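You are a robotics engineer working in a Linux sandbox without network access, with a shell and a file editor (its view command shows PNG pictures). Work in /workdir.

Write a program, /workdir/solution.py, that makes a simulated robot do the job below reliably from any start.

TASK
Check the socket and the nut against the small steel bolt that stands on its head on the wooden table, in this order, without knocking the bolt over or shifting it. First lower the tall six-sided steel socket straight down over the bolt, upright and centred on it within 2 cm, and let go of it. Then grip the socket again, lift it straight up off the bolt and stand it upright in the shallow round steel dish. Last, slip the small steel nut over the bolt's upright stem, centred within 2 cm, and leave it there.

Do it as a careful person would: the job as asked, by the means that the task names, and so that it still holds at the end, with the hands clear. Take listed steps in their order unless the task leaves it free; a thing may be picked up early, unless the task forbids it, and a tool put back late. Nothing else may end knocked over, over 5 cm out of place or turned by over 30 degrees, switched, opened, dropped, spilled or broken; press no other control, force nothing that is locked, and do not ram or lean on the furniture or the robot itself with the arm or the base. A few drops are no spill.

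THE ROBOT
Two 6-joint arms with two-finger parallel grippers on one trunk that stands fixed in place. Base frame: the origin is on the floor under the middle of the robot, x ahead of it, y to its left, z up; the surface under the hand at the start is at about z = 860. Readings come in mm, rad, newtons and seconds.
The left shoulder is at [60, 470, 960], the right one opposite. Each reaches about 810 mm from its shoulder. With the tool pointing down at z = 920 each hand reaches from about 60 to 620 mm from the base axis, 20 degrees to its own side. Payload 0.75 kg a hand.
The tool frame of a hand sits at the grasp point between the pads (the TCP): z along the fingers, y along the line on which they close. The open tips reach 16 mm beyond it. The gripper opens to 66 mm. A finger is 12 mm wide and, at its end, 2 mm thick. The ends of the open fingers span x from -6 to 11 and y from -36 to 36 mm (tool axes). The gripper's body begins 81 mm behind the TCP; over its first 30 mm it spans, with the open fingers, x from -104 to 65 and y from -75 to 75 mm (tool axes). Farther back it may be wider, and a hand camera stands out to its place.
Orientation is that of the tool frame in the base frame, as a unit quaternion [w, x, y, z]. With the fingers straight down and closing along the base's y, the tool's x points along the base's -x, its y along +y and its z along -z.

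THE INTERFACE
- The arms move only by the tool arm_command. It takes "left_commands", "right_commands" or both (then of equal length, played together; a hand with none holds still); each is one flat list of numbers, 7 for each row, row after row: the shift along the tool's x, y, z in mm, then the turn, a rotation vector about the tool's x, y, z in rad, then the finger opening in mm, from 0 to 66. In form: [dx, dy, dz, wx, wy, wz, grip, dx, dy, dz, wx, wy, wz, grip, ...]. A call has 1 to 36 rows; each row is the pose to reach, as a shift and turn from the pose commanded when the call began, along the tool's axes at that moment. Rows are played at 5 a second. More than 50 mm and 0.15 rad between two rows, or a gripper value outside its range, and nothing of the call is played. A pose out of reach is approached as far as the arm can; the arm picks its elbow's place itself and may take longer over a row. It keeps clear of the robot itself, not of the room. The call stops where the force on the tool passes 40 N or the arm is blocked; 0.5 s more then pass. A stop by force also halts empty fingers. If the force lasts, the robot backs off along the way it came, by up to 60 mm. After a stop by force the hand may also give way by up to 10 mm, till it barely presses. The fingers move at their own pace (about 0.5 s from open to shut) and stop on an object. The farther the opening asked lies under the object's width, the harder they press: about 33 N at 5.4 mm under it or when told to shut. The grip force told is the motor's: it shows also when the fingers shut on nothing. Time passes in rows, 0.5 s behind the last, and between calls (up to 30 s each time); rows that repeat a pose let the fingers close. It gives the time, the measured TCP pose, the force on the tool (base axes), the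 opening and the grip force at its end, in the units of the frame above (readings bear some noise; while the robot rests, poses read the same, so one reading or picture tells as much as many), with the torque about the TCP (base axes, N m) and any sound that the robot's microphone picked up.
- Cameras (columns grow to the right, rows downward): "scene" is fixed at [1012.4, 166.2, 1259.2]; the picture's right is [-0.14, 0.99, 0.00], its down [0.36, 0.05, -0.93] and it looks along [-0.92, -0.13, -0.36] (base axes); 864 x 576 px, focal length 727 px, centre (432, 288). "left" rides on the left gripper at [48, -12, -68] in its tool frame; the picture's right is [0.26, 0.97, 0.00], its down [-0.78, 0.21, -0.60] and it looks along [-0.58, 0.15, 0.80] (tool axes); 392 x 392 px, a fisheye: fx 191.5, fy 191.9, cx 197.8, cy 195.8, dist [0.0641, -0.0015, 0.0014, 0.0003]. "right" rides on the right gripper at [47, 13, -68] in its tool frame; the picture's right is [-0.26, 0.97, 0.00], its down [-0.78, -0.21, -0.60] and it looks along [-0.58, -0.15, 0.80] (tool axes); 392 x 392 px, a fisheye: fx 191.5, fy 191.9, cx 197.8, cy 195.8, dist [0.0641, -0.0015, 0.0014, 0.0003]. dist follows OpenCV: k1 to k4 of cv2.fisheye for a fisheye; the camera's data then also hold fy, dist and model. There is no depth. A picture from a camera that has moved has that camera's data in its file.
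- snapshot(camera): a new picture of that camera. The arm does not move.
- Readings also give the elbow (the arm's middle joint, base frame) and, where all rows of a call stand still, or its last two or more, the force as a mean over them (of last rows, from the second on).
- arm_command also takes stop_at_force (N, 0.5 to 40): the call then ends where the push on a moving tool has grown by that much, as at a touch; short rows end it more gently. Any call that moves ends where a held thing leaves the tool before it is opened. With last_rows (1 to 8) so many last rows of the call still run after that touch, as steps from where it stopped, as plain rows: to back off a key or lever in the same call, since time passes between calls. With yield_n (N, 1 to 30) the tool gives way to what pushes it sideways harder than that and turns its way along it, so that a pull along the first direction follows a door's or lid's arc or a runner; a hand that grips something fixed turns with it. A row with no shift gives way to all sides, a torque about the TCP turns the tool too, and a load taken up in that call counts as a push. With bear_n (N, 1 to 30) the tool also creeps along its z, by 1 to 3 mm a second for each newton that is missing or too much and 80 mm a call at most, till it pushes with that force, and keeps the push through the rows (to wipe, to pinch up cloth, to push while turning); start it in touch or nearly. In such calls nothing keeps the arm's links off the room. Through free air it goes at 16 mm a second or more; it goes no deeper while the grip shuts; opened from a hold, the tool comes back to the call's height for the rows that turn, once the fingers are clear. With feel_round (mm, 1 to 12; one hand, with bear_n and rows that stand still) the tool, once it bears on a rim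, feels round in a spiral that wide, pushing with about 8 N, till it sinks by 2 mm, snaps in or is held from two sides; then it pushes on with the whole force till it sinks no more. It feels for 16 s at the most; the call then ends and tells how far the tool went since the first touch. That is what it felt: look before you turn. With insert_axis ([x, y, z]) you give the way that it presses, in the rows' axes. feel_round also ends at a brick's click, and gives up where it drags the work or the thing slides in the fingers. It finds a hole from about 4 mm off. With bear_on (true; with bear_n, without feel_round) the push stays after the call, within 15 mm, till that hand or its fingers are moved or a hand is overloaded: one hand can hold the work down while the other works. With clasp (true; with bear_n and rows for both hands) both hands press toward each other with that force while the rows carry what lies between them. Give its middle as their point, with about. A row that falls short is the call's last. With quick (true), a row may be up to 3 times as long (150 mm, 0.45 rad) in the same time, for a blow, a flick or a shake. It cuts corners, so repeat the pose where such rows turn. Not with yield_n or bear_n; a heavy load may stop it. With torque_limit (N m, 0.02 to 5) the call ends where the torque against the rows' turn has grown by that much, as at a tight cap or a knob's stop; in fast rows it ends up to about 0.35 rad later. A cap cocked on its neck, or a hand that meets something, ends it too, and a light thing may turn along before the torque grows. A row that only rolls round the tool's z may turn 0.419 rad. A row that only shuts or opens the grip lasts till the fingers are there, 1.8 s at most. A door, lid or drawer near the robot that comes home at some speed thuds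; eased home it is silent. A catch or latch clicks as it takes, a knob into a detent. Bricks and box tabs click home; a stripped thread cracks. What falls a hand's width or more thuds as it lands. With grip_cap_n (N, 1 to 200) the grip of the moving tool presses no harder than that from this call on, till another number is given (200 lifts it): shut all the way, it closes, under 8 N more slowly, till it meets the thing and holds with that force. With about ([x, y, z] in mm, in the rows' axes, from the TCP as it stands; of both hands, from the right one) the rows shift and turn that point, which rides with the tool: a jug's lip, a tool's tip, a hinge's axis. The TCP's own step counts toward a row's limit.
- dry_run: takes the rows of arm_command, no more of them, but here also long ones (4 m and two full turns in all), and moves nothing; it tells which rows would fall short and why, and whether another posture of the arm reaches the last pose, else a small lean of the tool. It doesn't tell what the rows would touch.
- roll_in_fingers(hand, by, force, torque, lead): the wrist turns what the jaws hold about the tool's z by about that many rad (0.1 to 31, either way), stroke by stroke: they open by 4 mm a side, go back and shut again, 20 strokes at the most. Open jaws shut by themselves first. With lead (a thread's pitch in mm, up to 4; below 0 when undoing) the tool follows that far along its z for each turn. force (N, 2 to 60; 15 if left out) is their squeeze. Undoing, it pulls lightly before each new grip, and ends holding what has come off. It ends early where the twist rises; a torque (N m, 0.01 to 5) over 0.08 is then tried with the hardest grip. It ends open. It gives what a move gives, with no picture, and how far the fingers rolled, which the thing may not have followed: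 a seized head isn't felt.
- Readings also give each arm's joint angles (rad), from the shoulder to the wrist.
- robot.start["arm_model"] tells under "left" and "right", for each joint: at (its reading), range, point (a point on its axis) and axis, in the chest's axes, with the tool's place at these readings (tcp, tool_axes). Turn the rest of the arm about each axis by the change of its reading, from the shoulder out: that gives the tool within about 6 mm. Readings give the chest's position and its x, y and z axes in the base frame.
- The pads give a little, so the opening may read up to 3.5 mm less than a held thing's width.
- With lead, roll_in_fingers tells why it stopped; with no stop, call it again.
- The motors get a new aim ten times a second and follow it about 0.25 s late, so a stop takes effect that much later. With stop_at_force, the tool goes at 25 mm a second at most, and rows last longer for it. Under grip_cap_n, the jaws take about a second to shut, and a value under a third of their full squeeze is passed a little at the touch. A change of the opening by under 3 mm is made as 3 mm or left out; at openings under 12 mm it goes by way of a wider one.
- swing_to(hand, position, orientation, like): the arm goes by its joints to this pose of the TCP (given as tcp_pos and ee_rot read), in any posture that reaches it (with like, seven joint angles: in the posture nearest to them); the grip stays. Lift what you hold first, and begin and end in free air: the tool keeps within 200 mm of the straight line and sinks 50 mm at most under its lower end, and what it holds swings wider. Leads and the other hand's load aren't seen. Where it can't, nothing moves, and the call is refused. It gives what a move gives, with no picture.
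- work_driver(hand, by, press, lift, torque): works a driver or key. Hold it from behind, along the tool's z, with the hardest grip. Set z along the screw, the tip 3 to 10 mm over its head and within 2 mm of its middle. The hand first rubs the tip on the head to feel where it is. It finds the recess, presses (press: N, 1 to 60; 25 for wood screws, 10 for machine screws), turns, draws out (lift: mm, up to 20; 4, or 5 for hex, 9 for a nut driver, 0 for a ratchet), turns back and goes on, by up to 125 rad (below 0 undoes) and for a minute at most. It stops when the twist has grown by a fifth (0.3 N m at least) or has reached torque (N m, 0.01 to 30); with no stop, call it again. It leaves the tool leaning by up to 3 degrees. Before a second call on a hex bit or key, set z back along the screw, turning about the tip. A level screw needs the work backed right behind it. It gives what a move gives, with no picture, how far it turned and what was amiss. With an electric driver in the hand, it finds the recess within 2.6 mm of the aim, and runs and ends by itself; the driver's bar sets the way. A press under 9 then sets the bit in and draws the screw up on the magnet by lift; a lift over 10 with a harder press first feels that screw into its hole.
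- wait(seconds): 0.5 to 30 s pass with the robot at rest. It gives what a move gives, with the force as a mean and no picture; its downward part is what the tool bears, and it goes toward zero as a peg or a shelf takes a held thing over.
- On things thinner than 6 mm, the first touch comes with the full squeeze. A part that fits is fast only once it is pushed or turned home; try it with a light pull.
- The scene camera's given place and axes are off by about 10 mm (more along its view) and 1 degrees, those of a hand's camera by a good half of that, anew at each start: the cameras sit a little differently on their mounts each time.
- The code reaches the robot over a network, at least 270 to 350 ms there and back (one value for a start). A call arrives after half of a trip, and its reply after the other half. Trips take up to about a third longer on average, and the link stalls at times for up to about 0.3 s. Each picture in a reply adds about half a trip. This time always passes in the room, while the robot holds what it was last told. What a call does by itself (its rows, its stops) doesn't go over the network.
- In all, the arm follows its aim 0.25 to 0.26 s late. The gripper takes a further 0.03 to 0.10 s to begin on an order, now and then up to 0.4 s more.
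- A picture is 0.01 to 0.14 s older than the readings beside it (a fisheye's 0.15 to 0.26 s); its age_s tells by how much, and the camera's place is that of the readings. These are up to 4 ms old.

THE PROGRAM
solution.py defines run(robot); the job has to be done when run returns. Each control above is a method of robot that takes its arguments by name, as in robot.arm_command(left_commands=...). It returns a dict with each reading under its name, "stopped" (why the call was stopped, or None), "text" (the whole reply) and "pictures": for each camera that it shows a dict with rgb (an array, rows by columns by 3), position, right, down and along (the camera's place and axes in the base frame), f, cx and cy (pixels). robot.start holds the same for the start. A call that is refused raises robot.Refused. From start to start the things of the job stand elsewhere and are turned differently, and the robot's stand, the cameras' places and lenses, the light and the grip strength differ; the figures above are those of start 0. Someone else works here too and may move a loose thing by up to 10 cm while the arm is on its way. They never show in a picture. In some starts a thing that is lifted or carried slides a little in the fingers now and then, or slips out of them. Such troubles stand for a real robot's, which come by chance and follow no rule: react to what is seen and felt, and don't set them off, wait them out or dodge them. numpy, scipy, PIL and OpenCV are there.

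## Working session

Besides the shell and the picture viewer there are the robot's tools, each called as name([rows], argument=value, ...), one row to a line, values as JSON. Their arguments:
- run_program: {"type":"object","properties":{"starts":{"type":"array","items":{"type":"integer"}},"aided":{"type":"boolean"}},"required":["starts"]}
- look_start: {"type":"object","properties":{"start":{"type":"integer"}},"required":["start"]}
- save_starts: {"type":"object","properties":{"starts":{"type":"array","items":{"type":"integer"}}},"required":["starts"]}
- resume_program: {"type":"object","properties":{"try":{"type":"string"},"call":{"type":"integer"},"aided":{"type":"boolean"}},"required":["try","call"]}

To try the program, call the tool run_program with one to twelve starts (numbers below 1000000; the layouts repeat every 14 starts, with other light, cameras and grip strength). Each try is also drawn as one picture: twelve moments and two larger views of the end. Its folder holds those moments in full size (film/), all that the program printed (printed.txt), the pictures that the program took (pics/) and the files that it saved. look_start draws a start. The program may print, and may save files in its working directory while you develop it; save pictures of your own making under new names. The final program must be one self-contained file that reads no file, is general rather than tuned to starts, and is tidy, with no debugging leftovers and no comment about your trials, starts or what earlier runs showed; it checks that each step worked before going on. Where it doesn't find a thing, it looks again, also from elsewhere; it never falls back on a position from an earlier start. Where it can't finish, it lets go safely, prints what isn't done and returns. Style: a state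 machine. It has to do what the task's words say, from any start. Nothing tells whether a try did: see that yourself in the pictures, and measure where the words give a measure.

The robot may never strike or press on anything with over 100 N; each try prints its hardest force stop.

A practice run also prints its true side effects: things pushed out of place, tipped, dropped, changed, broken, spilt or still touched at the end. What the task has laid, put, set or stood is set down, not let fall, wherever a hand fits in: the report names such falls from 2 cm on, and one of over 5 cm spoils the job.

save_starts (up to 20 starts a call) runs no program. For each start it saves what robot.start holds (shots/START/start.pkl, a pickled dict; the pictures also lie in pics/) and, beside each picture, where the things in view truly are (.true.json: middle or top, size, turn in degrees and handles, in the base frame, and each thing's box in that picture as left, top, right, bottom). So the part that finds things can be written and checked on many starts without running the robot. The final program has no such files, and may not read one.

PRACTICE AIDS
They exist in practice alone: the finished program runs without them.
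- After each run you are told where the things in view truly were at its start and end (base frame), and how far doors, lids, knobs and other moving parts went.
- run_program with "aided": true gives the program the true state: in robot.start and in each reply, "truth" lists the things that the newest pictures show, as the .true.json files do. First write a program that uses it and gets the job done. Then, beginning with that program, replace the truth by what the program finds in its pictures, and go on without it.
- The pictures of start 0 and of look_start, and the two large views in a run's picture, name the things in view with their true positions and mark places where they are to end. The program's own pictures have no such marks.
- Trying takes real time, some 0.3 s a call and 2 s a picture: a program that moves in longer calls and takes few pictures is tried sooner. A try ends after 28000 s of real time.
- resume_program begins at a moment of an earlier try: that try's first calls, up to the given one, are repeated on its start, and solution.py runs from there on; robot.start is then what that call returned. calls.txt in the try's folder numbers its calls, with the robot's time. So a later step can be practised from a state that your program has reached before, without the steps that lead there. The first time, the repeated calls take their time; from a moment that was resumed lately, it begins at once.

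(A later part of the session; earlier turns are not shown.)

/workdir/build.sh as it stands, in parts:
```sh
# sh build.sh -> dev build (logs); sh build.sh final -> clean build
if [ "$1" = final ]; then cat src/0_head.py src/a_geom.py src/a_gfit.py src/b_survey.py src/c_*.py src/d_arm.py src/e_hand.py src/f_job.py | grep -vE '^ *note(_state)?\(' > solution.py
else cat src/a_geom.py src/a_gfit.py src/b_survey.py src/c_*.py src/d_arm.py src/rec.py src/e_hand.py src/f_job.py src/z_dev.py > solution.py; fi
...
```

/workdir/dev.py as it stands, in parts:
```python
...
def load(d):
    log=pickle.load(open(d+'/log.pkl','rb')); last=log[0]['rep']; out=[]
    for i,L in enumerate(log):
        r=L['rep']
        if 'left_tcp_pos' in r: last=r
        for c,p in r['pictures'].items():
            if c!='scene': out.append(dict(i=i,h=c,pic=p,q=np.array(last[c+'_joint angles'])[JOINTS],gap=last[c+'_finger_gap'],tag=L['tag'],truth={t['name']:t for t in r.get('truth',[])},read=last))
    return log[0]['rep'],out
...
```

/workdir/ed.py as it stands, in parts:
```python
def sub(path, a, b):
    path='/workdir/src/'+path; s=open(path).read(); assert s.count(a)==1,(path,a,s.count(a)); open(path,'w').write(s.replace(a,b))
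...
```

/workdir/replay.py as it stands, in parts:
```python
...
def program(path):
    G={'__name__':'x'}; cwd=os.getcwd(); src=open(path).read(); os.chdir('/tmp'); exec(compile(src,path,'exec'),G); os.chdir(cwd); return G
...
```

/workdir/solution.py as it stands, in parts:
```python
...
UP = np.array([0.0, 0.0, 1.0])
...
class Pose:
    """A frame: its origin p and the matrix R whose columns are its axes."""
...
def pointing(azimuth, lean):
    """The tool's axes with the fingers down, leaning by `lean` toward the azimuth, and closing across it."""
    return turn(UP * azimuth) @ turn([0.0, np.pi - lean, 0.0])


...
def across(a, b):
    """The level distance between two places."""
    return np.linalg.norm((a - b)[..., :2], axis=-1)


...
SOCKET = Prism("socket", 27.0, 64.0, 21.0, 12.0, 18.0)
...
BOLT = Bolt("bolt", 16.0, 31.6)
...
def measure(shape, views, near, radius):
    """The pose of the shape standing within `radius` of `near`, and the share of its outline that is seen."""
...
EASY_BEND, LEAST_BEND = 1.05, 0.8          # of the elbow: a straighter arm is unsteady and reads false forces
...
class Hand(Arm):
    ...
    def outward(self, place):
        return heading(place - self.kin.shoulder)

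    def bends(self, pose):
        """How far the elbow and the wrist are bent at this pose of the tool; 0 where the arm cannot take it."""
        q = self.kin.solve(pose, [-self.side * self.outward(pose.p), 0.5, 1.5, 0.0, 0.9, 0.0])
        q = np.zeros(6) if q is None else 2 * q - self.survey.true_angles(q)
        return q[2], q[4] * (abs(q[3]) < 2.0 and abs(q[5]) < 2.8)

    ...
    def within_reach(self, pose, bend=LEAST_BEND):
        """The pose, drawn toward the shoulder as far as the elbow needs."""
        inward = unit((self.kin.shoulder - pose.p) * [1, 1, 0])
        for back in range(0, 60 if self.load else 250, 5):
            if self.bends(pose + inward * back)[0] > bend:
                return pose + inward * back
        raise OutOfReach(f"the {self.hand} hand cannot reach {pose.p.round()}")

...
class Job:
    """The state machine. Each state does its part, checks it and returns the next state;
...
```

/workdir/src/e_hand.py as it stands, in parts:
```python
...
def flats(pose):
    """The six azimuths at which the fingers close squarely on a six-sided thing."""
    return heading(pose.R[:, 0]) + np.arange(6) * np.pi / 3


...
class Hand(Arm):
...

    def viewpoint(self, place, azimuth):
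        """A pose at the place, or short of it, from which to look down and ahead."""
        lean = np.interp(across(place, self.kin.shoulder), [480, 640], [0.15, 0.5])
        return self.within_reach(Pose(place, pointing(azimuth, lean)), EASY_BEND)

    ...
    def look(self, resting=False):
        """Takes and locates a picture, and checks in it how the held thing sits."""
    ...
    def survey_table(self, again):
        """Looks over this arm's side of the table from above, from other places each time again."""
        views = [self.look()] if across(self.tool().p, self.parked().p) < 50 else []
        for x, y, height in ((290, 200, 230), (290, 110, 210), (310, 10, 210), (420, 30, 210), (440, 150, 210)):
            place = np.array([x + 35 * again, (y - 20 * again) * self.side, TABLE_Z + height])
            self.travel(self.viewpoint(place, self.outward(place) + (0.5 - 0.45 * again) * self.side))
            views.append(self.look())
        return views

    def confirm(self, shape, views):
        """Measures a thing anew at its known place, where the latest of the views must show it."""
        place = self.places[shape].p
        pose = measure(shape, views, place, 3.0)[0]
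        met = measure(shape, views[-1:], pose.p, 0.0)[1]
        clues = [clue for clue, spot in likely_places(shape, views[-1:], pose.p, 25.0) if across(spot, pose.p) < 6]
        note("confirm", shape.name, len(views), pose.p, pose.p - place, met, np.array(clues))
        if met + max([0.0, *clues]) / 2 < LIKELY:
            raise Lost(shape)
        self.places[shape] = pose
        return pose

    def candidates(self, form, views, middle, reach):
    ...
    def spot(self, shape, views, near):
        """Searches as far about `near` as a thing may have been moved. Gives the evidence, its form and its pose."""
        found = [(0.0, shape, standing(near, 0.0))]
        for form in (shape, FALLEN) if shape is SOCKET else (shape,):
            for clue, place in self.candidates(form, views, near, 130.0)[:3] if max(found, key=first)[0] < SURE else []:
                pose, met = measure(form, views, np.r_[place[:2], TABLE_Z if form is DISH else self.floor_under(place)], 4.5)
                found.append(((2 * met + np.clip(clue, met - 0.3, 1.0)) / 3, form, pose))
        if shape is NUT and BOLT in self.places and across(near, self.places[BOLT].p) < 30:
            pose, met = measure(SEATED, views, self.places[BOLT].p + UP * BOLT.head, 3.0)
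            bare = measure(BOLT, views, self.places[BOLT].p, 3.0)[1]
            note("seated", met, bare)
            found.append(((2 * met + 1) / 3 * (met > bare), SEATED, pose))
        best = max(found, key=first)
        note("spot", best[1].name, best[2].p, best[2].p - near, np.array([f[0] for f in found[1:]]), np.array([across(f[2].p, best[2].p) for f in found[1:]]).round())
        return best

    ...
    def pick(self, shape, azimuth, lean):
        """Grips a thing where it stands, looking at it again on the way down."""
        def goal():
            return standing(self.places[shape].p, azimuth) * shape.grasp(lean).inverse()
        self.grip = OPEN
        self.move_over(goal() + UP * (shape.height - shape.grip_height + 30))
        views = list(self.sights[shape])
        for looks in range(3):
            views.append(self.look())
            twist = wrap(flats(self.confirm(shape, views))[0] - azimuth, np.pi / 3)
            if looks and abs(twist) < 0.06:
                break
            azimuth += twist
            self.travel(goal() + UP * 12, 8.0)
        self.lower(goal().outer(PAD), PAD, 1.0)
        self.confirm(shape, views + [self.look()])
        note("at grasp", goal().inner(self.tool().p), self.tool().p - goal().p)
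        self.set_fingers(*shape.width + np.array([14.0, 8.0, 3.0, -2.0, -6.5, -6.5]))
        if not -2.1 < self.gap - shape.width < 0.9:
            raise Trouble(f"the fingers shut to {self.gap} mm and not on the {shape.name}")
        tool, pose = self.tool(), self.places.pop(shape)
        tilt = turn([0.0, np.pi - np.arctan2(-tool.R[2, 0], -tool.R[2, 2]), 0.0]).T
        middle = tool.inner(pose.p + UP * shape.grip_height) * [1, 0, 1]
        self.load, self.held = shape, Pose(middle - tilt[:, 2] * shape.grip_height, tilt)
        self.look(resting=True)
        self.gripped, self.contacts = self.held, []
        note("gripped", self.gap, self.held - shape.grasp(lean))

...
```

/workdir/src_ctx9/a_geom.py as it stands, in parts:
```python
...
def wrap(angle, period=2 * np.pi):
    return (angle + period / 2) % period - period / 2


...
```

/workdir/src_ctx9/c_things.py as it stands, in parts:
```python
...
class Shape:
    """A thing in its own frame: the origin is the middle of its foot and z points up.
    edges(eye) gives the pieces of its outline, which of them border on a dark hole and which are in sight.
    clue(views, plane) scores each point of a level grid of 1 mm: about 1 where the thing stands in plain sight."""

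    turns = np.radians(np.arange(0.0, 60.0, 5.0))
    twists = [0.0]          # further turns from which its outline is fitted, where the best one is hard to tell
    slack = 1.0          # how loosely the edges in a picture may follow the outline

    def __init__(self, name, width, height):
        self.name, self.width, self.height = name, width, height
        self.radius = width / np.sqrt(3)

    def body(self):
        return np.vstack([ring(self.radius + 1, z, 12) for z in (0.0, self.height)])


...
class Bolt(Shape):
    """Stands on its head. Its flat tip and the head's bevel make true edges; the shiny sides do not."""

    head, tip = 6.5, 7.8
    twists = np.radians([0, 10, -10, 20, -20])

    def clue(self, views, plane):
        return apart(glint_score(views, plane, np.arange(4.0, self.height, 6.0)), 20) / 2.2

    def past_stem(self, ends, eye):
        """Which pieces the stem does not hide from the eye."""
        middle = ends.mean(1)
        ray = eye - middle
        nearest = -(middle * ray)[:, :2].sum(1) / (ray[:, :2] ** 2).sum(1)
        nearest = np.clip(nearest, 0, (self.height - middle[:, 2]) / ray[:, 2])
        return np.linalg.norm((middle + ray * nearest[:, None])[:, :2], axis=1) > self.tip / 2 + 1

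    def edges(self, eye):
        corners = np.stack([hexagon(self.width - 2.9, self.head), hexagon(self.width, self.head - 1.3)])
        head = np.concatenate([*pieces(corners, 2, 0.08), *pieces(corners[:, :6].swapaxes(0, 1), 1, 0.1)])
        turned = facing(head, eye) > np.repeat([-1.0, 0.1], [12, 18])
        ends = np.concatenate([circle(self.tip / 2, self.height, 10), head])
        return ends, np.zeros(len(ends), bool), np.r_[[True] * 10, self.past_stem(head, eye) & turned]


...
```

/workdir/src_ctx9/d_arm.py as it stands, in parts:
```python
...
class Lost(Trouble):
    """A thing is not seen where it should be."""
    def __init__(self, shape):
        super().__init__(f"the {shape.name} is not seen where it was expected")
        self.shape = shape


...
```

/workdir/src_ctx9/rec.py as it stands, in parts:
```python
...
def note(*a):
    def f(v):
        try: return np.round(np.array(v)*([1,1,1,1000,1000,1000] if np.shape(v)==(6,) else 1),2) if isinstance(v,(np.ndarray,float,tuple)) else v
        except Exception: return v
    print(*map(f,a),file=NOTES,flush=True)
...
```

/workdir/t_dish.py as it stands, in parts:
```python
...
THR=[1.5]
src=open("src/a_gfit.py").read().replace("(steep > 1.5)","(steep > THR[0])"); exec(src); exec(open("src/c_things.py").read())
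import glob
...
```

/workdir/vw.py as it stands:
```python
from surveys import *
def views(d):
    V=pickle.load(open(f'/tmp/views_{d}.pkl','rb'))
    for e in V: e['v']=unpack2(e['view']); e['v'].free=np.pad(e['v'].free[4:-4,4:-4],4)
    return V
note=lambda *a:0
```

View /workdir/pics/a.png

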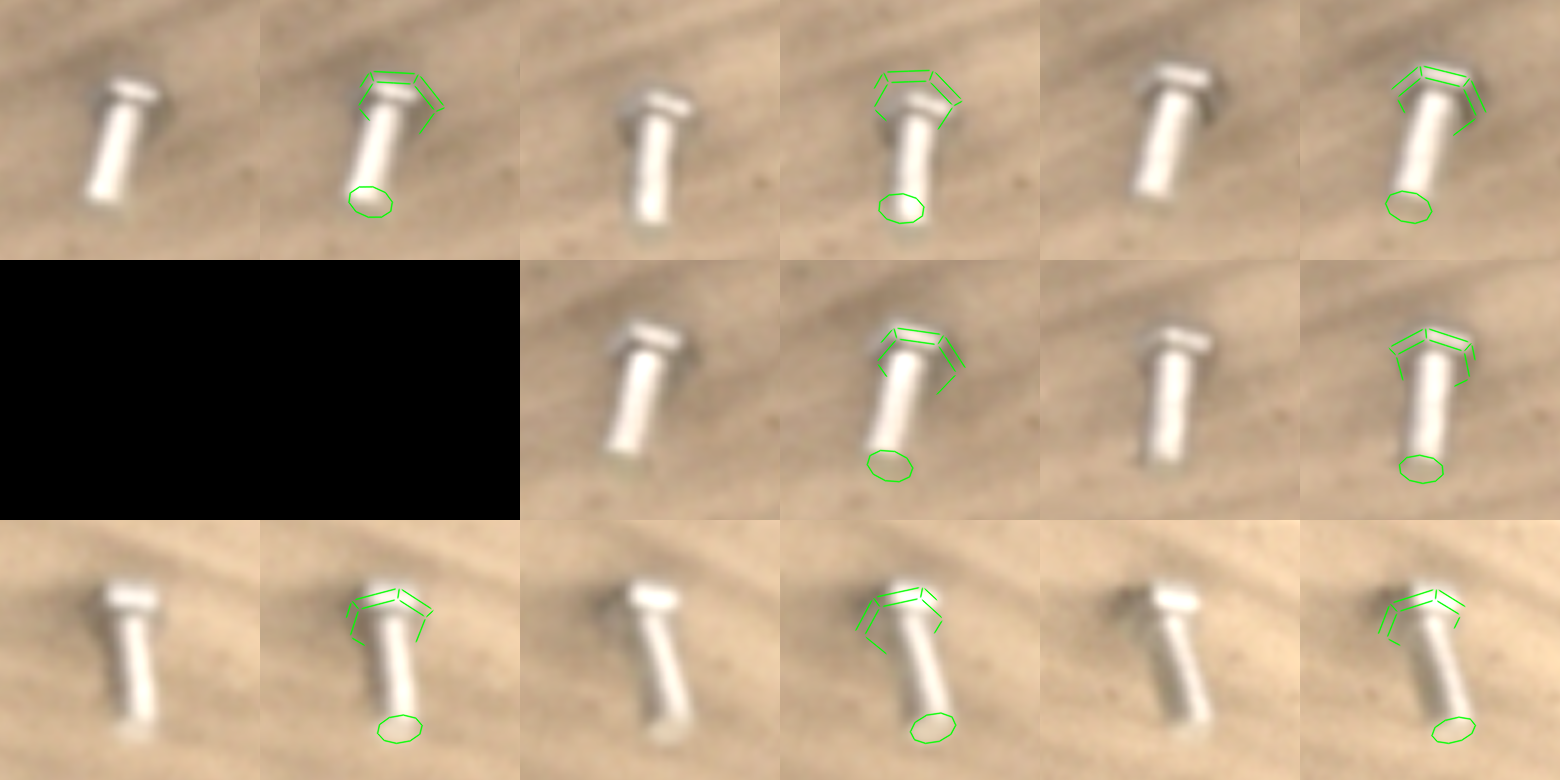

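```bash
cd /workdir && cat > t_abs.py <<'E'
from vw import *
rng=np.random.default_rng(0)
for d in ('031_start20','031_start40'):
    V=views(d); S=[];B=[];N=[]
    for e in V:
        v=e['v']; P=e['places']
        if e['tag']=='take' and 'nut' in P and not e['load'] and across(e['tool'][0],P['nut'][0])<20:
            for k in range(3):
                p=P['nut'][0]+np.r_[rng.normal(0,4,2),0]; S.append(measure(SOCKET,[v],p,0.0)[1])
        if e['tag'] in('bring','line_up') and 'bolt' in P and across(e['tool'][0],P['bolt'][0])<40 and len(B)<60:
            a=rng.uniform(0,6.3); p=P['bolt'][0]+35*np.r_[np.cos(a),np.sin(a),0]; B.append(measure(BOLT,[v],p,0.0)[1])
    print(d,'absent socket',np.sort(S)[::-1][:8].round(2),len(S),'absent bolt',np.sort(B)[::-1][:8].round(2),len(B))
E
python t_abs.py; python - <<'E'
from replay import *
G=program('/workdir/solution.py'); globals().update({k:v for k,v in G.items() if k[0]!='_' and k not in('run','note')})
class R: start=pickle.load(open('shots/6/start.pkl','rb'))
h=Job(R).hands[1]
for r in (480,520,560,600,640,680):
    p=h.kin.shoulder*[1,1,0]+r*np.array([.73,-.68,0])+UP*(860+115)
    print(r,[(l,int(across(h.within_reach(Pose(p,pointing(h.outward(p),l)),EASY_BEND).p,p)),round(h.bends(h.within_reach(Pose(p,pointing(h.outward(p),l)),EASY_BEND))[1],2)) for l in (.15,.3,.4,.5,.6,.7,.8)])
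E
```

```text
031_start20 absent socket [0.56 0.53 0.44 0.39 0.39 0.39 0.38 0.33] 18 absent bolt [0.67 0.58 0.54 0.52 0.44 0.44 0.42 0.42] 19
031_start40 absent socket [0.63 0.61 0.59 0.45 0.43 0.42 0.41 0.41] 30 absent bolt [0.61 0.6  0.59 0.56 0.56 0.52 0.5  0.5 ] 27
480 [(0.15, 0, np.float64(1.25)), (0.3, 0, np.float64(1.03)), (0.4, 0, np.float64(0.88)), (0.5, 0, np.float64(0.74)), (0.6, 0, np.float64(0.59)), (0.7, 0, np.float64(0.43)), (0.8, 0, np.float64(0.27))]
520 [(0.15, 0, np.float64(1.33)), (0.3, 0, np.float64(1.1)), (0.4, 0, np.float64(0.94)), (0.5, 0, np.float64(0.79)), (0.6, 0, np.float64(0.63)), (0.7, 0, np.float64(0.47)), (0.8, 0, np.float64(0.31))]
560 [(0.15, 24, np.float64(1.37)), (0.3, 0, np.float64(1.19)), (0.4, 0, np.float64(1.02)), (0.5, 0, np.float64(0.86)), (0.6, 0, np.float64(0.69)), (0.7, 0, np.float64(0.53)), (0.8, 0, np.float64(0.37))]
600 [(0.15, 64, np.float64(1.37)), (0.3, 30, np.float64(1.22)), (0.4, 9, np.float64(1.1)), (0.5, 0, np.float64(0.95)), (0.6, 0, np.float64(0.78)), (0.7, 0, np.float64(0.61)), (0.8, 0, np.float64(0.44))]
640 [(0.15, 100, np.float64(1.39)), (0.3, 70, np.float64(1.22)), (0.4, 50, np.float64(1.1)), (0.5, 30, np.float64(0.98)), (0.6, 5, np.float64(0.87)), (0.7, 0, np.float64(0.7)), (0.8, 0, np.float64(0.53))]
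680 [(0.15, 140, np.float64(1.39)), (0.3, 110, np.float64(1.22)), (0.4, 90, np.float64(1.1)), (0.5, 70, np.float64(0.98)), (0.6, 45, np.float64(0.87)), (0.7, 25, np.float64(0.75)), (0.8, 9, np.float64(0.61))]
```

```bash
cd /workdir && python - <<'E'
from ed import *
sub('e_hand.py','''    def viewpoint(self, place, azimuth):
        """A pose at the place, or short of it, from which to look down and ahead."""
        lean = np.interp(across(place, self.kin.shoulder), [480, 640], [0.15, 0.5])
''','''    def viewpoint(self, place, azimuth, most_lean=0.75):
        """A pose at the place, or short of it, from which to look down and ahead."""
        lean = min(np.interp(across(place, self.kin.shoulder), [495, 680], [0.15, 0.75]), most_lean)
''')
sub('e_hand.py','(0.5 - 0.45 * again) * self.side))','(0.5 - 0.45 * again) * self.side, 0.5))')
sub('e_hand.py','''    def confirm(self, shape, views):
        """Measures a thing anew at its known place, where the latest of the views must show it."""
        place = self.places[shape].p
        pose = measure(shape, views, place, 3.0)[0]
''','''    def refine(self, shape, views):
        """Measures a thing anew at its known place."""
        self.places[shape] = measure(shape, views, self.places[shape].p, 3.0)[0]
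        note("refine", shape.name, len(views), self.places[shape].p)
        return self.places[shape]

    def confirm(self, shape, views):
        """Like refine, and checks that the latest of the views still shows the thing there."""
        pose = self.refine(shape, views)
''')
sub('e_hand.py','''pose.p, pose.p - place, met, np.array(clues))''','''pose.p, pose.p * 0, met, np.array(clues))''')
sub('e_hand.py','''            raise Lost(shape)
        self.places[shape] = pose
        return pose
''','''            raise Lost(shape)
        return pose
''')
sub('e_hand.py','''                found.append(((2 * met + np.clip(clue, met - 0.3, 1.0)) / 3, form, pose))''',
'''                evidence = (2 * met + np.clip(clue, met - 0.3, 1.0)) / 3 + form.faintness - across(place, near) / 1000
                found.append((evidence, form, pose))''')
sub('e_hand.py','''            twist = wrap(flats(self.confirm(shape, views))[0] - azimuth, np.pi / 3)
''','''            pose = self.refine(shape, views) if looks else self.confirm(shape, views)
            twist = wrap(flats(pose)[0] - azimuth, np.pi / 3)
''')
sub('e_hand.py','self.confirm(shape, views + [self.look()])','self.refine(shape, views + [self.look()])')
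sub('c_things.py','''may follow the outline
''','''may follow the outline
    faintness = 0.0          # allowance for an outline that hardly stands out from the wood
''')
sub('c_things.py','    head, tip = 6.5, 7.8\n','    head, tip, faintness = 6.5, 7.8, 0.08\n')
sub('d_arm.py','''was expected")
        self.shape = shape
''','''was expected")
''')
E
grep -n "\.shape\b" src/f_job.py; sh build.sh; cat src/a_geom.py src/a_gfit.py; sed -n '1,/^class Ground/p' src/b_survey.py
```

```text
from itertools import product

import cv2
import numpy as np
from scipy.ndimage import maximum_filter1d
from scipy.spatial.transform import Rotation

TABLE_Z = 860.0
UP = np.array([0.0, 0.0, 1.0])
JOINTS = [0, 1, 3, 4, 5, 6]          # the six real ones among the seven joint readings


# ---------------------------------------------------------------- geometry

def first(items):
    return items[0]


def turn(vector):
    return Rotation.from_rotvec(vector).as_matrix()


def turn_vector(matrix):
    return Rotation.from_matrix(matrix).as_rotvec()


def unit(v):
    return v / np.linalg.norm(v, axis=-1, keepdims=True)


def wrap(angle, period=2 * np.pi):
    return (angle + period / 2) % period - period / 2


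class Pose:
    """A frame: its origin p and the matrix R whose columns are its axes."""

    def __init__(self, p, R):
        self.p, self.R = np.array(p, float), np.array(R, float)

    @staticmethod
    def from_axes(p, axes):
        return Pose(p, Rotation.from_matrix(np.array(axes, float).T).as_matrix())

    def __mul__(self, other):
        return Pose(self.p + self.R @ other.p, self.R @ other.R)

    def __sub__(self, other):
        """Shift and turn, along the outer axes, that take `other` to this pose."""
        return np.r_[self.p - other.p, turn_vector(self.R @ other.R.T)]

    def __add__(self, step):
        step = np.asarray(step, float)
        return Pose(self.p + step[:3], turn(step[3:]) @ self.R if len(step) > 3 else self.R)

    def inverse(self):
        return Pose(-self.R.T @ self.p, self.R.T)

    def outer(self, points):
        return points @ self.R.T + self.p

    def inner(self, points):
        return (points - self.p) @ self.R


def pointing(azimuth, lean):
    """The tool's axes with the fingers down, leaning by `lean` toward the azimuth, and closing across it."""
    return turn(UP * azimuth) @ turn([0.0, np.pi - lean, 0.0])


def standing(foot, yaw):
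    return Pose(foot, turn(UP * yaw))


def heading(vector):
    return np.arctan2(vector[1], vector[0])


def across(a, b):
    """The level distance between two places."""
    return np.linalg.norm((a - b)[..., :2], axis=-1)


class Kinematics:
    """The chain of one arm, as the robot describes it, standing at `base`."""

    def __init__(self, start, hand):
        model = start["arm_model"][hand]
        chest = Pose.from_axes(np.round(start["chest position"]), start["chest axes"])
        self.at = np.array(model["at"])[JOINTS]
        self.limits = np.array(model["range"])[JOINTS]
        self.points = chest.outer(np.array(model["point"])[JOINTS])
        self.axes = unit(np.array(model["axis"])[JOINTS] @ chest.R.T)
        self.tool = chest * Pose.from_axes(model["tcp"], model["tool_axes"])
        self.base, self.shoulder = standing(np.zeros(3), 0.0), self.points[1]
        self.wrist = self.tool.inner(self.points[4])
        self.length = np.linalg.norm(self.points[2] - self.points[[1, 4]], axis=1).sum()

    def chain(self, q):
        """The tool's pose and the joints' axes and points at the angles q."""
        link, axes, points = self.base, [], []
        for axis, point, R in zip(self.axes, self.points, turn(self.axes * (q - self.at)[:, None])):
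            axes.append(link.R @ axis)
            points.append(link.outer(point))
            link = link * Pose(point - R @ point, R)
        return link * self.tool, np.array(axes), np.array(points)

    def pose(self, q):
        return self.chain(q)[0]

    def jacobian(self, q, point=np.zeros(3)):
        """How a point of the tool shifts and turns with each joint."""
        tool, axes, points = self.chain(q)
        return np.vstack([np.cross(axes, tool.outer(point) - points).T, axes.T])

    def solve(self, goal, q, forward=None):
        """Joint angles near q that bring the tool to the goal; None where it is out of reach."""
        forward, q = forward or self.pose, np.array(q, float)
        if np.linalg.norm(goal.outer(self.wrist) - self.base.outer(self.shoulder)) > self.length:
            return None
        for _ in range(60):
            miss = goal - forward(q)
            if np.abs(miss[:3]).max() < 0.01 and np.abs(miss[3:]).max() < 2e-5:
                return q
            step = np.linalg.lstsq(self.jacobian(q), miss, rcond=None)[0]
            q = np.clip(q + step * min(1.0, 0.3 / np.abs(step).max()), *self.limits.T)
        return None

    def fuse(self, tool, q, turn_noise):
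        """The joint angles that agree best with their coarse readings q and the read tool pose."""
        weight = np.r_[[10.0] * 3, [1 / turn_noise] * 3]
        A = np.vstack([self.jacobian(q) * weight[:, None], np.eye(6) / 0.0008])
        return q + np.linalg.lstsq(A, np.r_[(tool - self.pose(q)) * weight, np.zeros(6)], rcond=None)[0]


class Lens:
    """The fisheye of a hand camera."""

    def __init__(self, picture):
        self.f = np.array([picture["f"], picture["fy"]])
        self.centre = np.array([picture["cx"], picture["cy"]]) - 0.5
        self.k = np.array(picture["dist"])
        rows, columns = np.shape(picture["rgb"])[:2]
        self.pixels = np.dstack(np.meshgrid(np.arange(columns), np.arange(rows))).astype(float)
        self.all_rays = self.rays(self.pixels).astype(np.float32)

    def stretch(self, angle):
        a = angle * angle
        return 1 + a * (self.k[0] + a * (self.k[1] + a * (self.k[2] + a * self.k[3])))

    def project(self, points):
        r = np.hypot(points[..., 0], points[..., 1]) + 1e-9
        angle = np.arctan2(r, points[..., 2])
        return points[..., :2] * (angle * self.stretch(angle) / r)[..., None] * self.f + self.centre

    def rays(self, pixels):
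        m = (pixels - self.centre) / self.f
        r = np.linalg.norm(m, axis=-1, keepdims=True) + 1e-9
        angle = r
        for _ in range(10):
            angle = r / self.stretch(angle)
        return np.concatenate([m * np.sin(angle) / r, np.cos(angle)], -1)


def blur(image, sigma):
    return cv2.GaussianBlur(image, (0, 0), sigma)


def sample(image, pixels, how=cv2.INTER_LINEAR):
    """The image at these places (an array of rows by columns by 2)."""
    return cv2.remap(image, pixels.astype(np.float32), None, how)


def picture_pose(picture):
    return Pose.from_axes(picture["position"], [picture["right"], picture["down"], picture["along"]])


# ---------------------------------------------------------------- fitting outlines to pictures

def pieces(corners, count, margin=0.12):
    """Cuts the line through the corners into `count` short pieces a side: an array of pairs of ends."""
    corners = np.asarray(corners, float)
    cuts = np.linspace(margin, 1 - margin, count + 1)[:, None]
    points = corners[..., :-1, None, :] * (1 - cuts) + corners[..., 1:, None, :] * cuts
    return np.stack([points[..., :-1, :], points[..., 1:, :]], -2).reshape(*corners.shape[:-2], -1, 2, corners.shape[-1])


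def normals(ends):
    """Across each piece, toward its left as one follows it in the picture."""
    along = unit(ends[..., 1, :] - ends[..., 0, :] + 1e-9)
    return np.stack([along[..., 1], -along[..., 0]], -1)


def slopes(image, ends, offsets):
    """How steeply each colour rises across each piece, at these offsets from it in pixels."""
    share = np.linspace(0.07, 0.93, 7)[:, None]
    line = ends[:, None, 0] * (1 - share) + ends[:, None, 1] * share
    across = np.concatenate([offsets - 0.5, offsets + 0.5])
    where = line[:, None] + normals(ends)[:, None, None] * across[:, None, None]
    values = sample(image, where.reshape(len(ends), -1, 2), cv2.INTER_CUBIC)
    values = values.reshape(len(ends), 2, len(offsets), len(share), -1).mean(3)
    return values[:, 1] - values[:, 0]


def find_edges(image, ends, rising, reach):
    """The offset and the steepness of the nearest strong edge at each piece.
    Where `rising` is set, only edges that grow brighter along the normal count."""
    offsets = np.arange(-reach - 0.5, reach + 0.51, 0.25)
    slope = slopes(image, ends, offsets)
    steep = np.where(np.reshape(rising, (-1, 1)), np.maximum(slope.mean(2), 0), np.sqrt((slope ** 2).mean(2)))
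    before, here, after = steep[:, :-4], steep[:, 2:-2], steep[:, 4:]
    peaks = (here >= steep[:, 1:-3]) & (here > steep[:, 3:-1]) & (2 * here > before + after)
    best = (peaks * here * np.exp(-0.5 * (offsets[2:-2] / reach) ** 2)).argmax(1)
    before, here, after, found = [a[np.arange(len(ends)), best] for a in (before, here, after, peaks)]
    fine = 0.25 * (after - before) / np.maximum(2 * here - before - after, 1e-6)
    return offsets[2:-2][best] + np.clip(fine, -0.25, 0.25), here * found


def fit_outline(outline, guess, spread, reaches, slack=1.0):
    """Adjusts the parameters of outline(x) until it lies on edges in the pictures.
    outline gives a list of (image, ends of pieces in pixels, rising, which pieces are in sight).
    Returns the parameters and the share of the pieces in sight that met an edge."""
    x, spread = np.array(guess, float), np.array(spread, float)

    def middles(values):
        return np.concatenate([ends.mean(1) for _, ends, _, _ in outline(values)])
    for reach in slack * np.array(reaches):
        parts = outline(x)
        offset, steep = np.concatenate([find_edges(*part[:3], reach) for part in parts], 1)
        ends, in_sight = [np.concatenate([part[i] for part in parts]) for i in (1, 3)]
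        length = np.linalg.norm(ends[:, 1] - ends[:, 0], axis=1)
        noise = np.hypot(0.15, 2.5 / (steep * np.sqrt(length) + 1e-3))
        weight = in_sight / noise
        J = np.column_stack([((middles(x + step) - ends.mean(1)) * normals(ends)).sum(1) * 100
                             for step in np.diag(spread / 100)])
        prior, step, trust = (guess - x) / spread, np.zeros(len(x)), weight / np.hypot(1, offset / reach)
        for _ in range(8):
            A = J * trust[:, None]
            step = np.linalg.solve(A.T @ A + np.eye(len(x)), A.T @ (offset * trust) + prior)
            misfit = offset - J @ step
            trust = weight / np.hypot(1, misfit / np.maximum(1.5 * noise, reach / 6))
        x += step * spread
    met = in_sight & (abs(misfit) < 0.7 * slack) & (steep > 1.5 * slack)
    return x, met.sum() / max(in_sight.sum(), 12)


def edge_score(image, ends, rising):
    """How well each of many outlines (outlines by pieces by 2 by 2, in pixels) lies on edges, piece by piece."""
    middle, across = ends.mean(2), normals(ends)
    slope = np.concatenate([sample(image, m + a * 0.7) - sample(image, m - a * 0.7)
                            for m, a in zip(*[np.array_split(v, len(ends) // 30000 + 1) for v in (middle, across)])]) / 1.4
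    return np.where(rising, slope.mean(2), np.sqrt((slope ** 2).mean(2)))


def lattice(*axes):
    return np.stack(np.meshgrid(*axes, indexing="ij"), -1).reshape(-1, len(axes))


# ---------------------------------------------------------------- where the hand truly is

# The outline of a fingertip as the hand camera sees it, in the tool's axes, y counted from the pad.
FINGER = np.array([[18.4, 17.0, -25.0], [9.9, -0.1, 16.0], [0.2, -0.6, 15.0], [-13.6, 3.1, -25.0]])
LIKENESS = 0.15          # of the grain in two views that lie rightly on each other


class View:
    """A picture of a hand camera, with the camera's pose over the table."""

    def __init__(self, picture, lens, q, gap, pose):
        self.lens, self.q, self.gap, self.pose = lens, q, gap, pose
        rgb = np.asarray(picture["rgb"], np.float32)
        self.image, self.grey = blur(rgb, 0.6), np.log(rgb.mean(2) + 8)
        self.free = np.pad(lens.all_rays[4:-4, 4:-4, 2] > 0.5, 4).astype(np.uint8)      # where the room is in sight
        self.wood, self.located = self.free, False

    def project(self, points):
        return self.lens.project(self.pose.inner(points))

    def cast(self, rays, z=TABLE_Z):
        """Where rays of the camera meet the level z."""
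        rays = rays @ self.pose.R.T
        return self.pose.p + rays * ((z - self.pose.p[2]) / np.minimum(rays[..., 2:], -1e-3))

    def footprint(self):
        """A frame on the table, in the middle of what is in sight."""
        return standing(self.cast(unit(np.array([0.0, -0.3, 1.0]))), heading(self.pose.R[:, 0]))

    def height(self):
        return self.pose.p[2] - TABLE_Z

    def shows(self, pixels):
        """Which of these places lie inside the picture and clear of the fingers."""
        return sample(self.free, pixels.reshape(1, -1, 2), cv2.INTER_NEAREST).reshape(pixels.shape[:-1]) > 0

    def cover(self, mask, points, margin):
        """Clears in the mask what the hull of these points hides."""
        if (self.pose.inner(points)[:, 2] > 0).all():
            hull = cv2.convexHull(self.project(points).round().astype(np.int32))
            cv2.fillConvexPoly(mask, hull, 0)
            cv2.polylines(mask, [hull], True, 0, 2 * margin + 1)

    def hide_fingers(self, mount):
        front, tip, heel, back = FINGER + [0, self.gap / 2, 0]
        corners = [[45, front[1] + 70, -40], front + [10, 8, -10], front, tip, heel, back, back + [-50, -2, -45]]
        line = pieces(corners, 6, 0.0).reshape(-1, 3)
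        for side in (1, -1):
            outline = self.lens.project(mount.inner(line * [1, side, 1]))
            beyond = self.lens.centre + [[side * 400, 400], [side * 400, 0]]
            outline = np.vstack([outline, beyond]).round().astype(np.int32)
            cv2.fillPoly(self.free, [outline], 0)
            cv2.polylines(self.free, [outline], True, 0, 5)

    def find_wood(self):
        """Marks the pixels that show the bare table: those of its prevailing colour."""
        colour = blur(np.log(self.image + 8), 0.8)
        traits = [colour.mean(2), colour[..., 0] - colour[..., 2],
                  colour[..., 1] - (colour[..., 0] + colour[..., 2]) / 2]
        slope = self.lens.all_rays @ self.pose.R[2]
        usable = (self.free > 0) & (slope < -0.3)
        warm = usable & (traits[1] > 0.15) & (traits[0] > np.log(45))
        if warm.sum() < 500:
            self.wood = np.zeros_like(self.free)
            return
        light, warmth, green = [t - np.median(t[warm]) for t in traits]
        wood = usable & (abs(warmth) < 0.18) & (abs(green) < 0.06) & (light > -0.6) & (light < 0.5)
        wood = cv2.morphologyEx(wood.astype(np.uint8), cv2.MORPH_CLOSE, np.ones((5, 5), np.uint8))
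        self.wood = cv2.erode(wood, np.ones((7, 7), np.uint8))


def grain(image, mask, sigma):
    """The fine pattern of an image inside a mask, without its shading and with even contrast."""
    def mean(values, s):
        return blur(values * mask, s) / (blur(mask, s) + 1e-3)
    mask = mask.astype(np.float32)
    image = image - (image * mask).sum() / (mask.sum() + 1e-6)
    pattern = mean(image, sigma) - mean(image, 3 * sigma)
    return pattern / np.sqrt(mean(pattern * pattern, 6 * sigma) + 1e-5) * mask


def match_grain(view, other, poses, reach):
    """The strength of the best match between the grain of two views, and the pose of the first that gives it:
    one of these poses, shifted by up to `reach`."""
    cell = max(view.height(), other.height()) / 150
    steps, n = (np.arange(256) - 128) * cell, min(int(reach / cell), 40)
    plane = (view.footprint().p + other.footprint().p) / 2 + np.dstack(np.meshgrid(steps, steps) + (np.zeros((256, 256)),))

    def spectra(v, pose):
        where = v.lens.project(pose.inner(plane))
        mask = sample(v.wood, where, cv2.INTER_NEAREST).astype(np.float32)
        pattern = grain(sample(v.grey, where), mask, 1.2)
        whitened = np.gradient(pattern, axis=0)
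        return np.fft.rfft2([pattern, whitened / (whitened.std() + 1e-6) * pattern.std(), mask])
    fixed, matches = spectra(other, other.pose), []
    for pose in poses:
        plain, fine, area = np.roll(np.fft.irfft2(fixed * spectra(view, pose).conj()), n, (1, 2))[:, :2 * n + 1, :2 * n + 1]
        score = (plain + fine) / 2 / (area + 1000)
        row, column = np.unravel_index(score.argmax(), score.shape)
        matches.append((score.max(), pose + [(column - n) * cell, (row - n) * cell, 0]))
    return max(matches, key=first)


class Tie:
    """Spots of the table's grain that two views share."""

    PATCH = 20

    def __init__(self, a, b, sigma):
        self.a, self.b = a, b = (a, b) if a.height() > b.height() else (b, a)
        where = b.project(a.cast(a.lens.all_rays))
        mask = a.wood & sample(b.wood, where, cv2.INTER_NEAREST)
        first = grain(a.grey, mask, sigma)
        second = grain(sample(b.grey, where, cv2.INTER_CUBIC), mask, sigma)
        mask = cv2.erode(mask, np.ones((5, 5), np.uint8)).astype(np.float32)
        n = self.PATCH
        rows, columns = mask.shape[0] // n, mask.shape[1] // n

        def total(values):
            return (values * mask)[:rows * n, :columns * n].reshape(rows, n, columns, n).sum((1, 3)).ravel()
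        g, h = np.gradient(first)[::-1], np.gradient(second)[::-1]
        area = total(1.0)
        likeness = total(first * second) / np.sqrt(total(first ** 2) * total(second ** 2) + 1e-6)
        H = np.array([[total(g[i] * h[j] + g[j] * h[i]) / 2 for j in (0, 1)] for i in (0, 1)]).transpose(2, 0, 1)
        pull = np.array([total((g[i] + h[i]) / 2 * (first - second)) for i in (0, 1)]).T
        noise = total((first - second) ** 2) / (area + 1) + 0.02
        middle = np.array([total(a.lens.pixels[..., i]) for i in (0, 1)]).T / (area[:, None] + 1e-6)
        self.overlap = int((area > n * n / 2).sum())
        keep = (area > n * n / 2) & (likeness > 0.4)
        strength, directions = np.linalg.eigh(H[keep])
        strength = np.maximum(strength, 1e-3)
        shift = np.clip(np.einsum("nij,ni->nj", directions, pull[keep]) / strength, -3 * sigma, 3 * sigma)
        spread = np.sqrt(noise[keep, None] * 10 * sigma ** 2 / strength + 0.05 ** 2)
        middle = middle[keep]
        self.ray_a = a.lens.rays(middle)
        self.ray_b = unit(b.pose.inner(a.cast(a.lens.rays(middle + np.einsum("nij,nj->ni", directions, shift)))))
        per_ray = np.stack([a.lens.project(self.ray_a + 1e-4 * e) - a.lens.project(self.ray_a - 1e-4 * e)
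                            for e in np.eye(3)], -1) / 2e-4
        self.weight = (directions / spread[:, None, :]).transpose(0, 2, 1) @ per_ray

    def equations(self):
        """The spots' misfits, weighted against outliers, and their change with both poses."""
        spots = self.b.cast(self.ray_b)
        from_a, from_b = spots - self.a.pose.p, spots - self.b.pose.p
        G = self.weight @ self.a.pose.R.T / np.linalg.norm(from_a, axis=1)[:, None, None]
        misfit = np.einsum("nij,nj->ni", G, from_a)
        G = G - misfit[:, :, None] * (from_a / (from_a ** 2).sum(1, keepdims=True))[:, None]
        onto = G.copy()
        onto[:, :, 2] -= np.einsum("nij,nj->ni", G, from_b) / from_b[:, 2:]
        J = np.concatenate([-G, np.cross(G, from_a[:, None]), onto, -np.cross(onto, from_b[:, None])], -1)
        size = (misfit ** 2).sum(1)
        trust = 1 / np.sqrt(1 + size / max(4.0, 2 * np.median(size)))
        return (misfit * trust[:, None]).ravel(), (J * trust[:, None, None]).reshape(-1, 12)


class Survey:
    """Locates one hand's camera over the table from the wood's grain, picture by picture,
    and learns from that how the arm's true pose differs from its readings."""

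    # joint offsets (6), give of the joints under their load (3), shift and turn of the camera's mount (6)
    SPREAD = np.r_[[0.025] * 6, [0.006] * 3, [5.0] * 3, [0.008] * 3]
    SCATTER = np.r_[[0.4] * 3, [0.0015] * 3]

    def __init__(self, kinematics, picture):
        self.kin, self.lens = kinematics, Lens(picture)
        self.given_mount = kinematics.tool.inverse() * picture_pose(picture)
        self.errors, self.expected = np.zeros(len(self.SPREAD)), np.zeros(len(self.SPREAD))
        self.spread = self.SPREAD.copy()
        self.views, self.ties = [], []
        self.anchor = None          # the view whose place on the table is kept, so that the frame does not drift
        self.seen_mount = None          # the camera's pose in the tool's axes, as the fingertips show it

    def mount(self):
        return self.given_mount + self.errors[9:]

    def loads(self, q):
        """How far the hand stands out from each bending joint: a measure of that joint's load."""
        tool, axes, points = self.kin.chain(q)
        loads = np.zeros((6, 3))
        for column, (joint, lever) in enumerate(((1, 500.0), (2, 400.0), (4, 100.0))):
            loads[joint, column] = np.cross(tool.outer(-80 * UP) - points[joint], -UP) @ axes[joint] / lever
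        return loads

    def true_angles(self, q):
        return q + self.errors[:6] + self.loads(q) @ self.errors[6:9]

    def modelled(self, q):
        return self.kin.pose(self.true_angles(q)) * self.mount()

    def camera(self, q):
        """The camera's pose at the joint readings q: the model, put right by the latest view."""
        if not self.views:
            return self.modelled(q)
        latest = self.views[-1]
        return self.modelled(q) + (latest.pose - self.modelled(latest.q))

    def tool(self, q):
        return self.camera(q) * (self.seen_mount or self.mount()).inverse()

    def find_fingers(self, view):
        """Works out how the camera sits on the hand from the outline of the open fingers."""
        corners = FINGER + [0, view.gap / 2, 0]
        wire = np.concatenate([pieces(corners[:2], 6, 0.05), pieces(corners[1:3], 2, 0.2),
                               pieces(corners[2:], 5, 0.05)])
        wire = np.concatenate([wire[:, ::-1], wire * [1, -1, 1]])
        shifts = lattice(*[np.arange(-18.0, 19.0, 2.0)] * 3)
        ends = self.lens.project(self.given_mount.inner(wire - shifts[:, None, None]))
        score = np.clip(edge_score(blur(np.log(view.image + 8), 1.9), ends, True), -0.05, 0.08).mean(1)

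        def outline(x):
            return [(view.image, self.lens.project((self.given_mount + x).inner(wire)), True, np.ones(len(wire), bool))]
        x, met = fit_outline(outline, np.r_[shifts[score.argmax()], 0, 0, 0], [6.0] * 3 + [0.006] * 3, (5, 4, 3, 2, 2))
        if met > 0.85:
            self.seen_mount = self.given_mount + x
            self.expected[9:], self.spread[9:] = x, [0.7] * 3 + [0.003] * 3

    def adjust(self, ties, rounds):
        """Least squares over all camera poses and the arm's errors."""
        n = 6 * len(self.views)
        slots = {id(view): np.arange(6) + 6 * i for i, view in enumerate(self.views)}
        own = np.arange(len(self.errors)) + n
        for _ in range(rounds):
            H, g = np.zeros((own[-1] + 1,) * 2), np.zeros(own[-1] + 1)

            def add(misfit, J, slot):
                H[np.ix_(slot, slot)] += J.T @ J
                g[slot] += J.T @ misfit
            add((self.errors - self.expected) / self.spread, np.diag(1 / self.spread), own)
            for view in self.views:
                q = self.true_angles(view.q)
                tool, J = self.kin.pose(q), self.kin.jacobian(q, self.mount().p)
                J = np.hstack([np.eye(6), -J, -J @ self.loads(view.q), -np.kron(np.eye(2), tool.R)])
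                add((view.pose - tool * self.mount()) / self.SCATTER, J / self.SCATTER[:, None],
                    np.r_[slots[id(view)], own])
            for tie in ties:
                add(*tie.equations(), np.r_[slots[id(tie.a)], slots[id(tie.b)]])
            step = -np.linalg.solve(H, g)
            self.errors += step[n:]
            for view in self.views:
                view.pose = view.pose + step[slots[id(view)]]

    def shift(self, by):
        """Moves the arm and all its views over the table."""
        self.kin.base = by * self.kin.base
        for view in self.views:
            view.pose = by * view.pose

    def join(self, other):
        """Takes over the frame of the other arm's survey, from two views that show the same grain."""
        pairs = sorted(product(self.views, other.views), key=lambda pair: across(*[v.footprint().p for v in pair]))
        for own, theirs in pairs[:3]:
            self.anchor, other.anchor, pivot = own, theirs, own.footprint()
            tries = [pivot * standing(np.zeros(3), yaw) * pivot.inverse() * own.pose for yaw in np.arange(-0.14, 0.14, 0.007)]
            strength, pose = match_grain(own, theirs, tries, 70.0)
            note("join", strength, (pose * own.pose.inverse() * pivot) - pivot)
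            if strength > 1.5 * LIKENESS:
                return self.shift(pose * own.pose.inverse())

    def partners(self, view):
        """Up to four earlier views near this one, from different places."""
        def distance(other):
            return np.linalg.norm(other.pose.p - view.pose.p) / min(other.height(), view.height())
        chosen = []
        for other in sorted(self.views, key=distance):
            if all(np.linalg.norm(other.pose.p - c.pose.p) > 0.25 * c.height() for c in chosen):
                chosen.append(other)
        return chosen[:4]

    def add(self, picture, q, gap, bodies=()):
        """Takes in a picture made at rest and locates it; `bodies` are the hulls of things known to be there."""
        view = View(picture, self.lens, q, gap, self.camera(q))
        if self.seen_mount is None and gap > 45:
            self.find_fingers(view)
        if self.seen_mount is not None:
            view.hide_fingers(self.seen_mount)
        view.find_wood()
        for body in bodies:
            view.cover(view.wood, body, 4)
        partners = self.partners(view)
        self.views.append(view)
        if not partners:
            return view
        before, fixed = (self.errors.copy(), [v.pose for v in self.views]), self.anchor and self.anchor.footprint()
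        tries = [view.pose + UP * view.height() * lift for lift in (0, -0.02, 0.02, -0.04, 0.04)]
        strength, pose = match_grain(view, partners[0], tries, 20.0)
        if strength > LIKENESS:
            view.pose = pose
        for sigma, count in ((2.0, 1), (1.5, 2), (1.1, 4), (1.1, 4)):
            ties = [Tie(view, other, sigma) for other in partners[:count]]
            overlap = sum(tie.overlap for tie in ties)
            ties = [tie for tie in ties if len(tie.ray_a) >= 8]
            self.adjust(self.ties + ties, 2)
        view.located = sum(len(tie.ray_a) for tie in ties) >= max(12, 0.4 * overlap)
        if view.located:
            self.ties += ties
        else:
            self.errors = before[0]
            for v, pose in zip(self.views, before[1]):
                v.pose = pose
        if fixed:
            self.shift(fixed * self.anchor.footprint().inverse())
        return view


class Ground:
```

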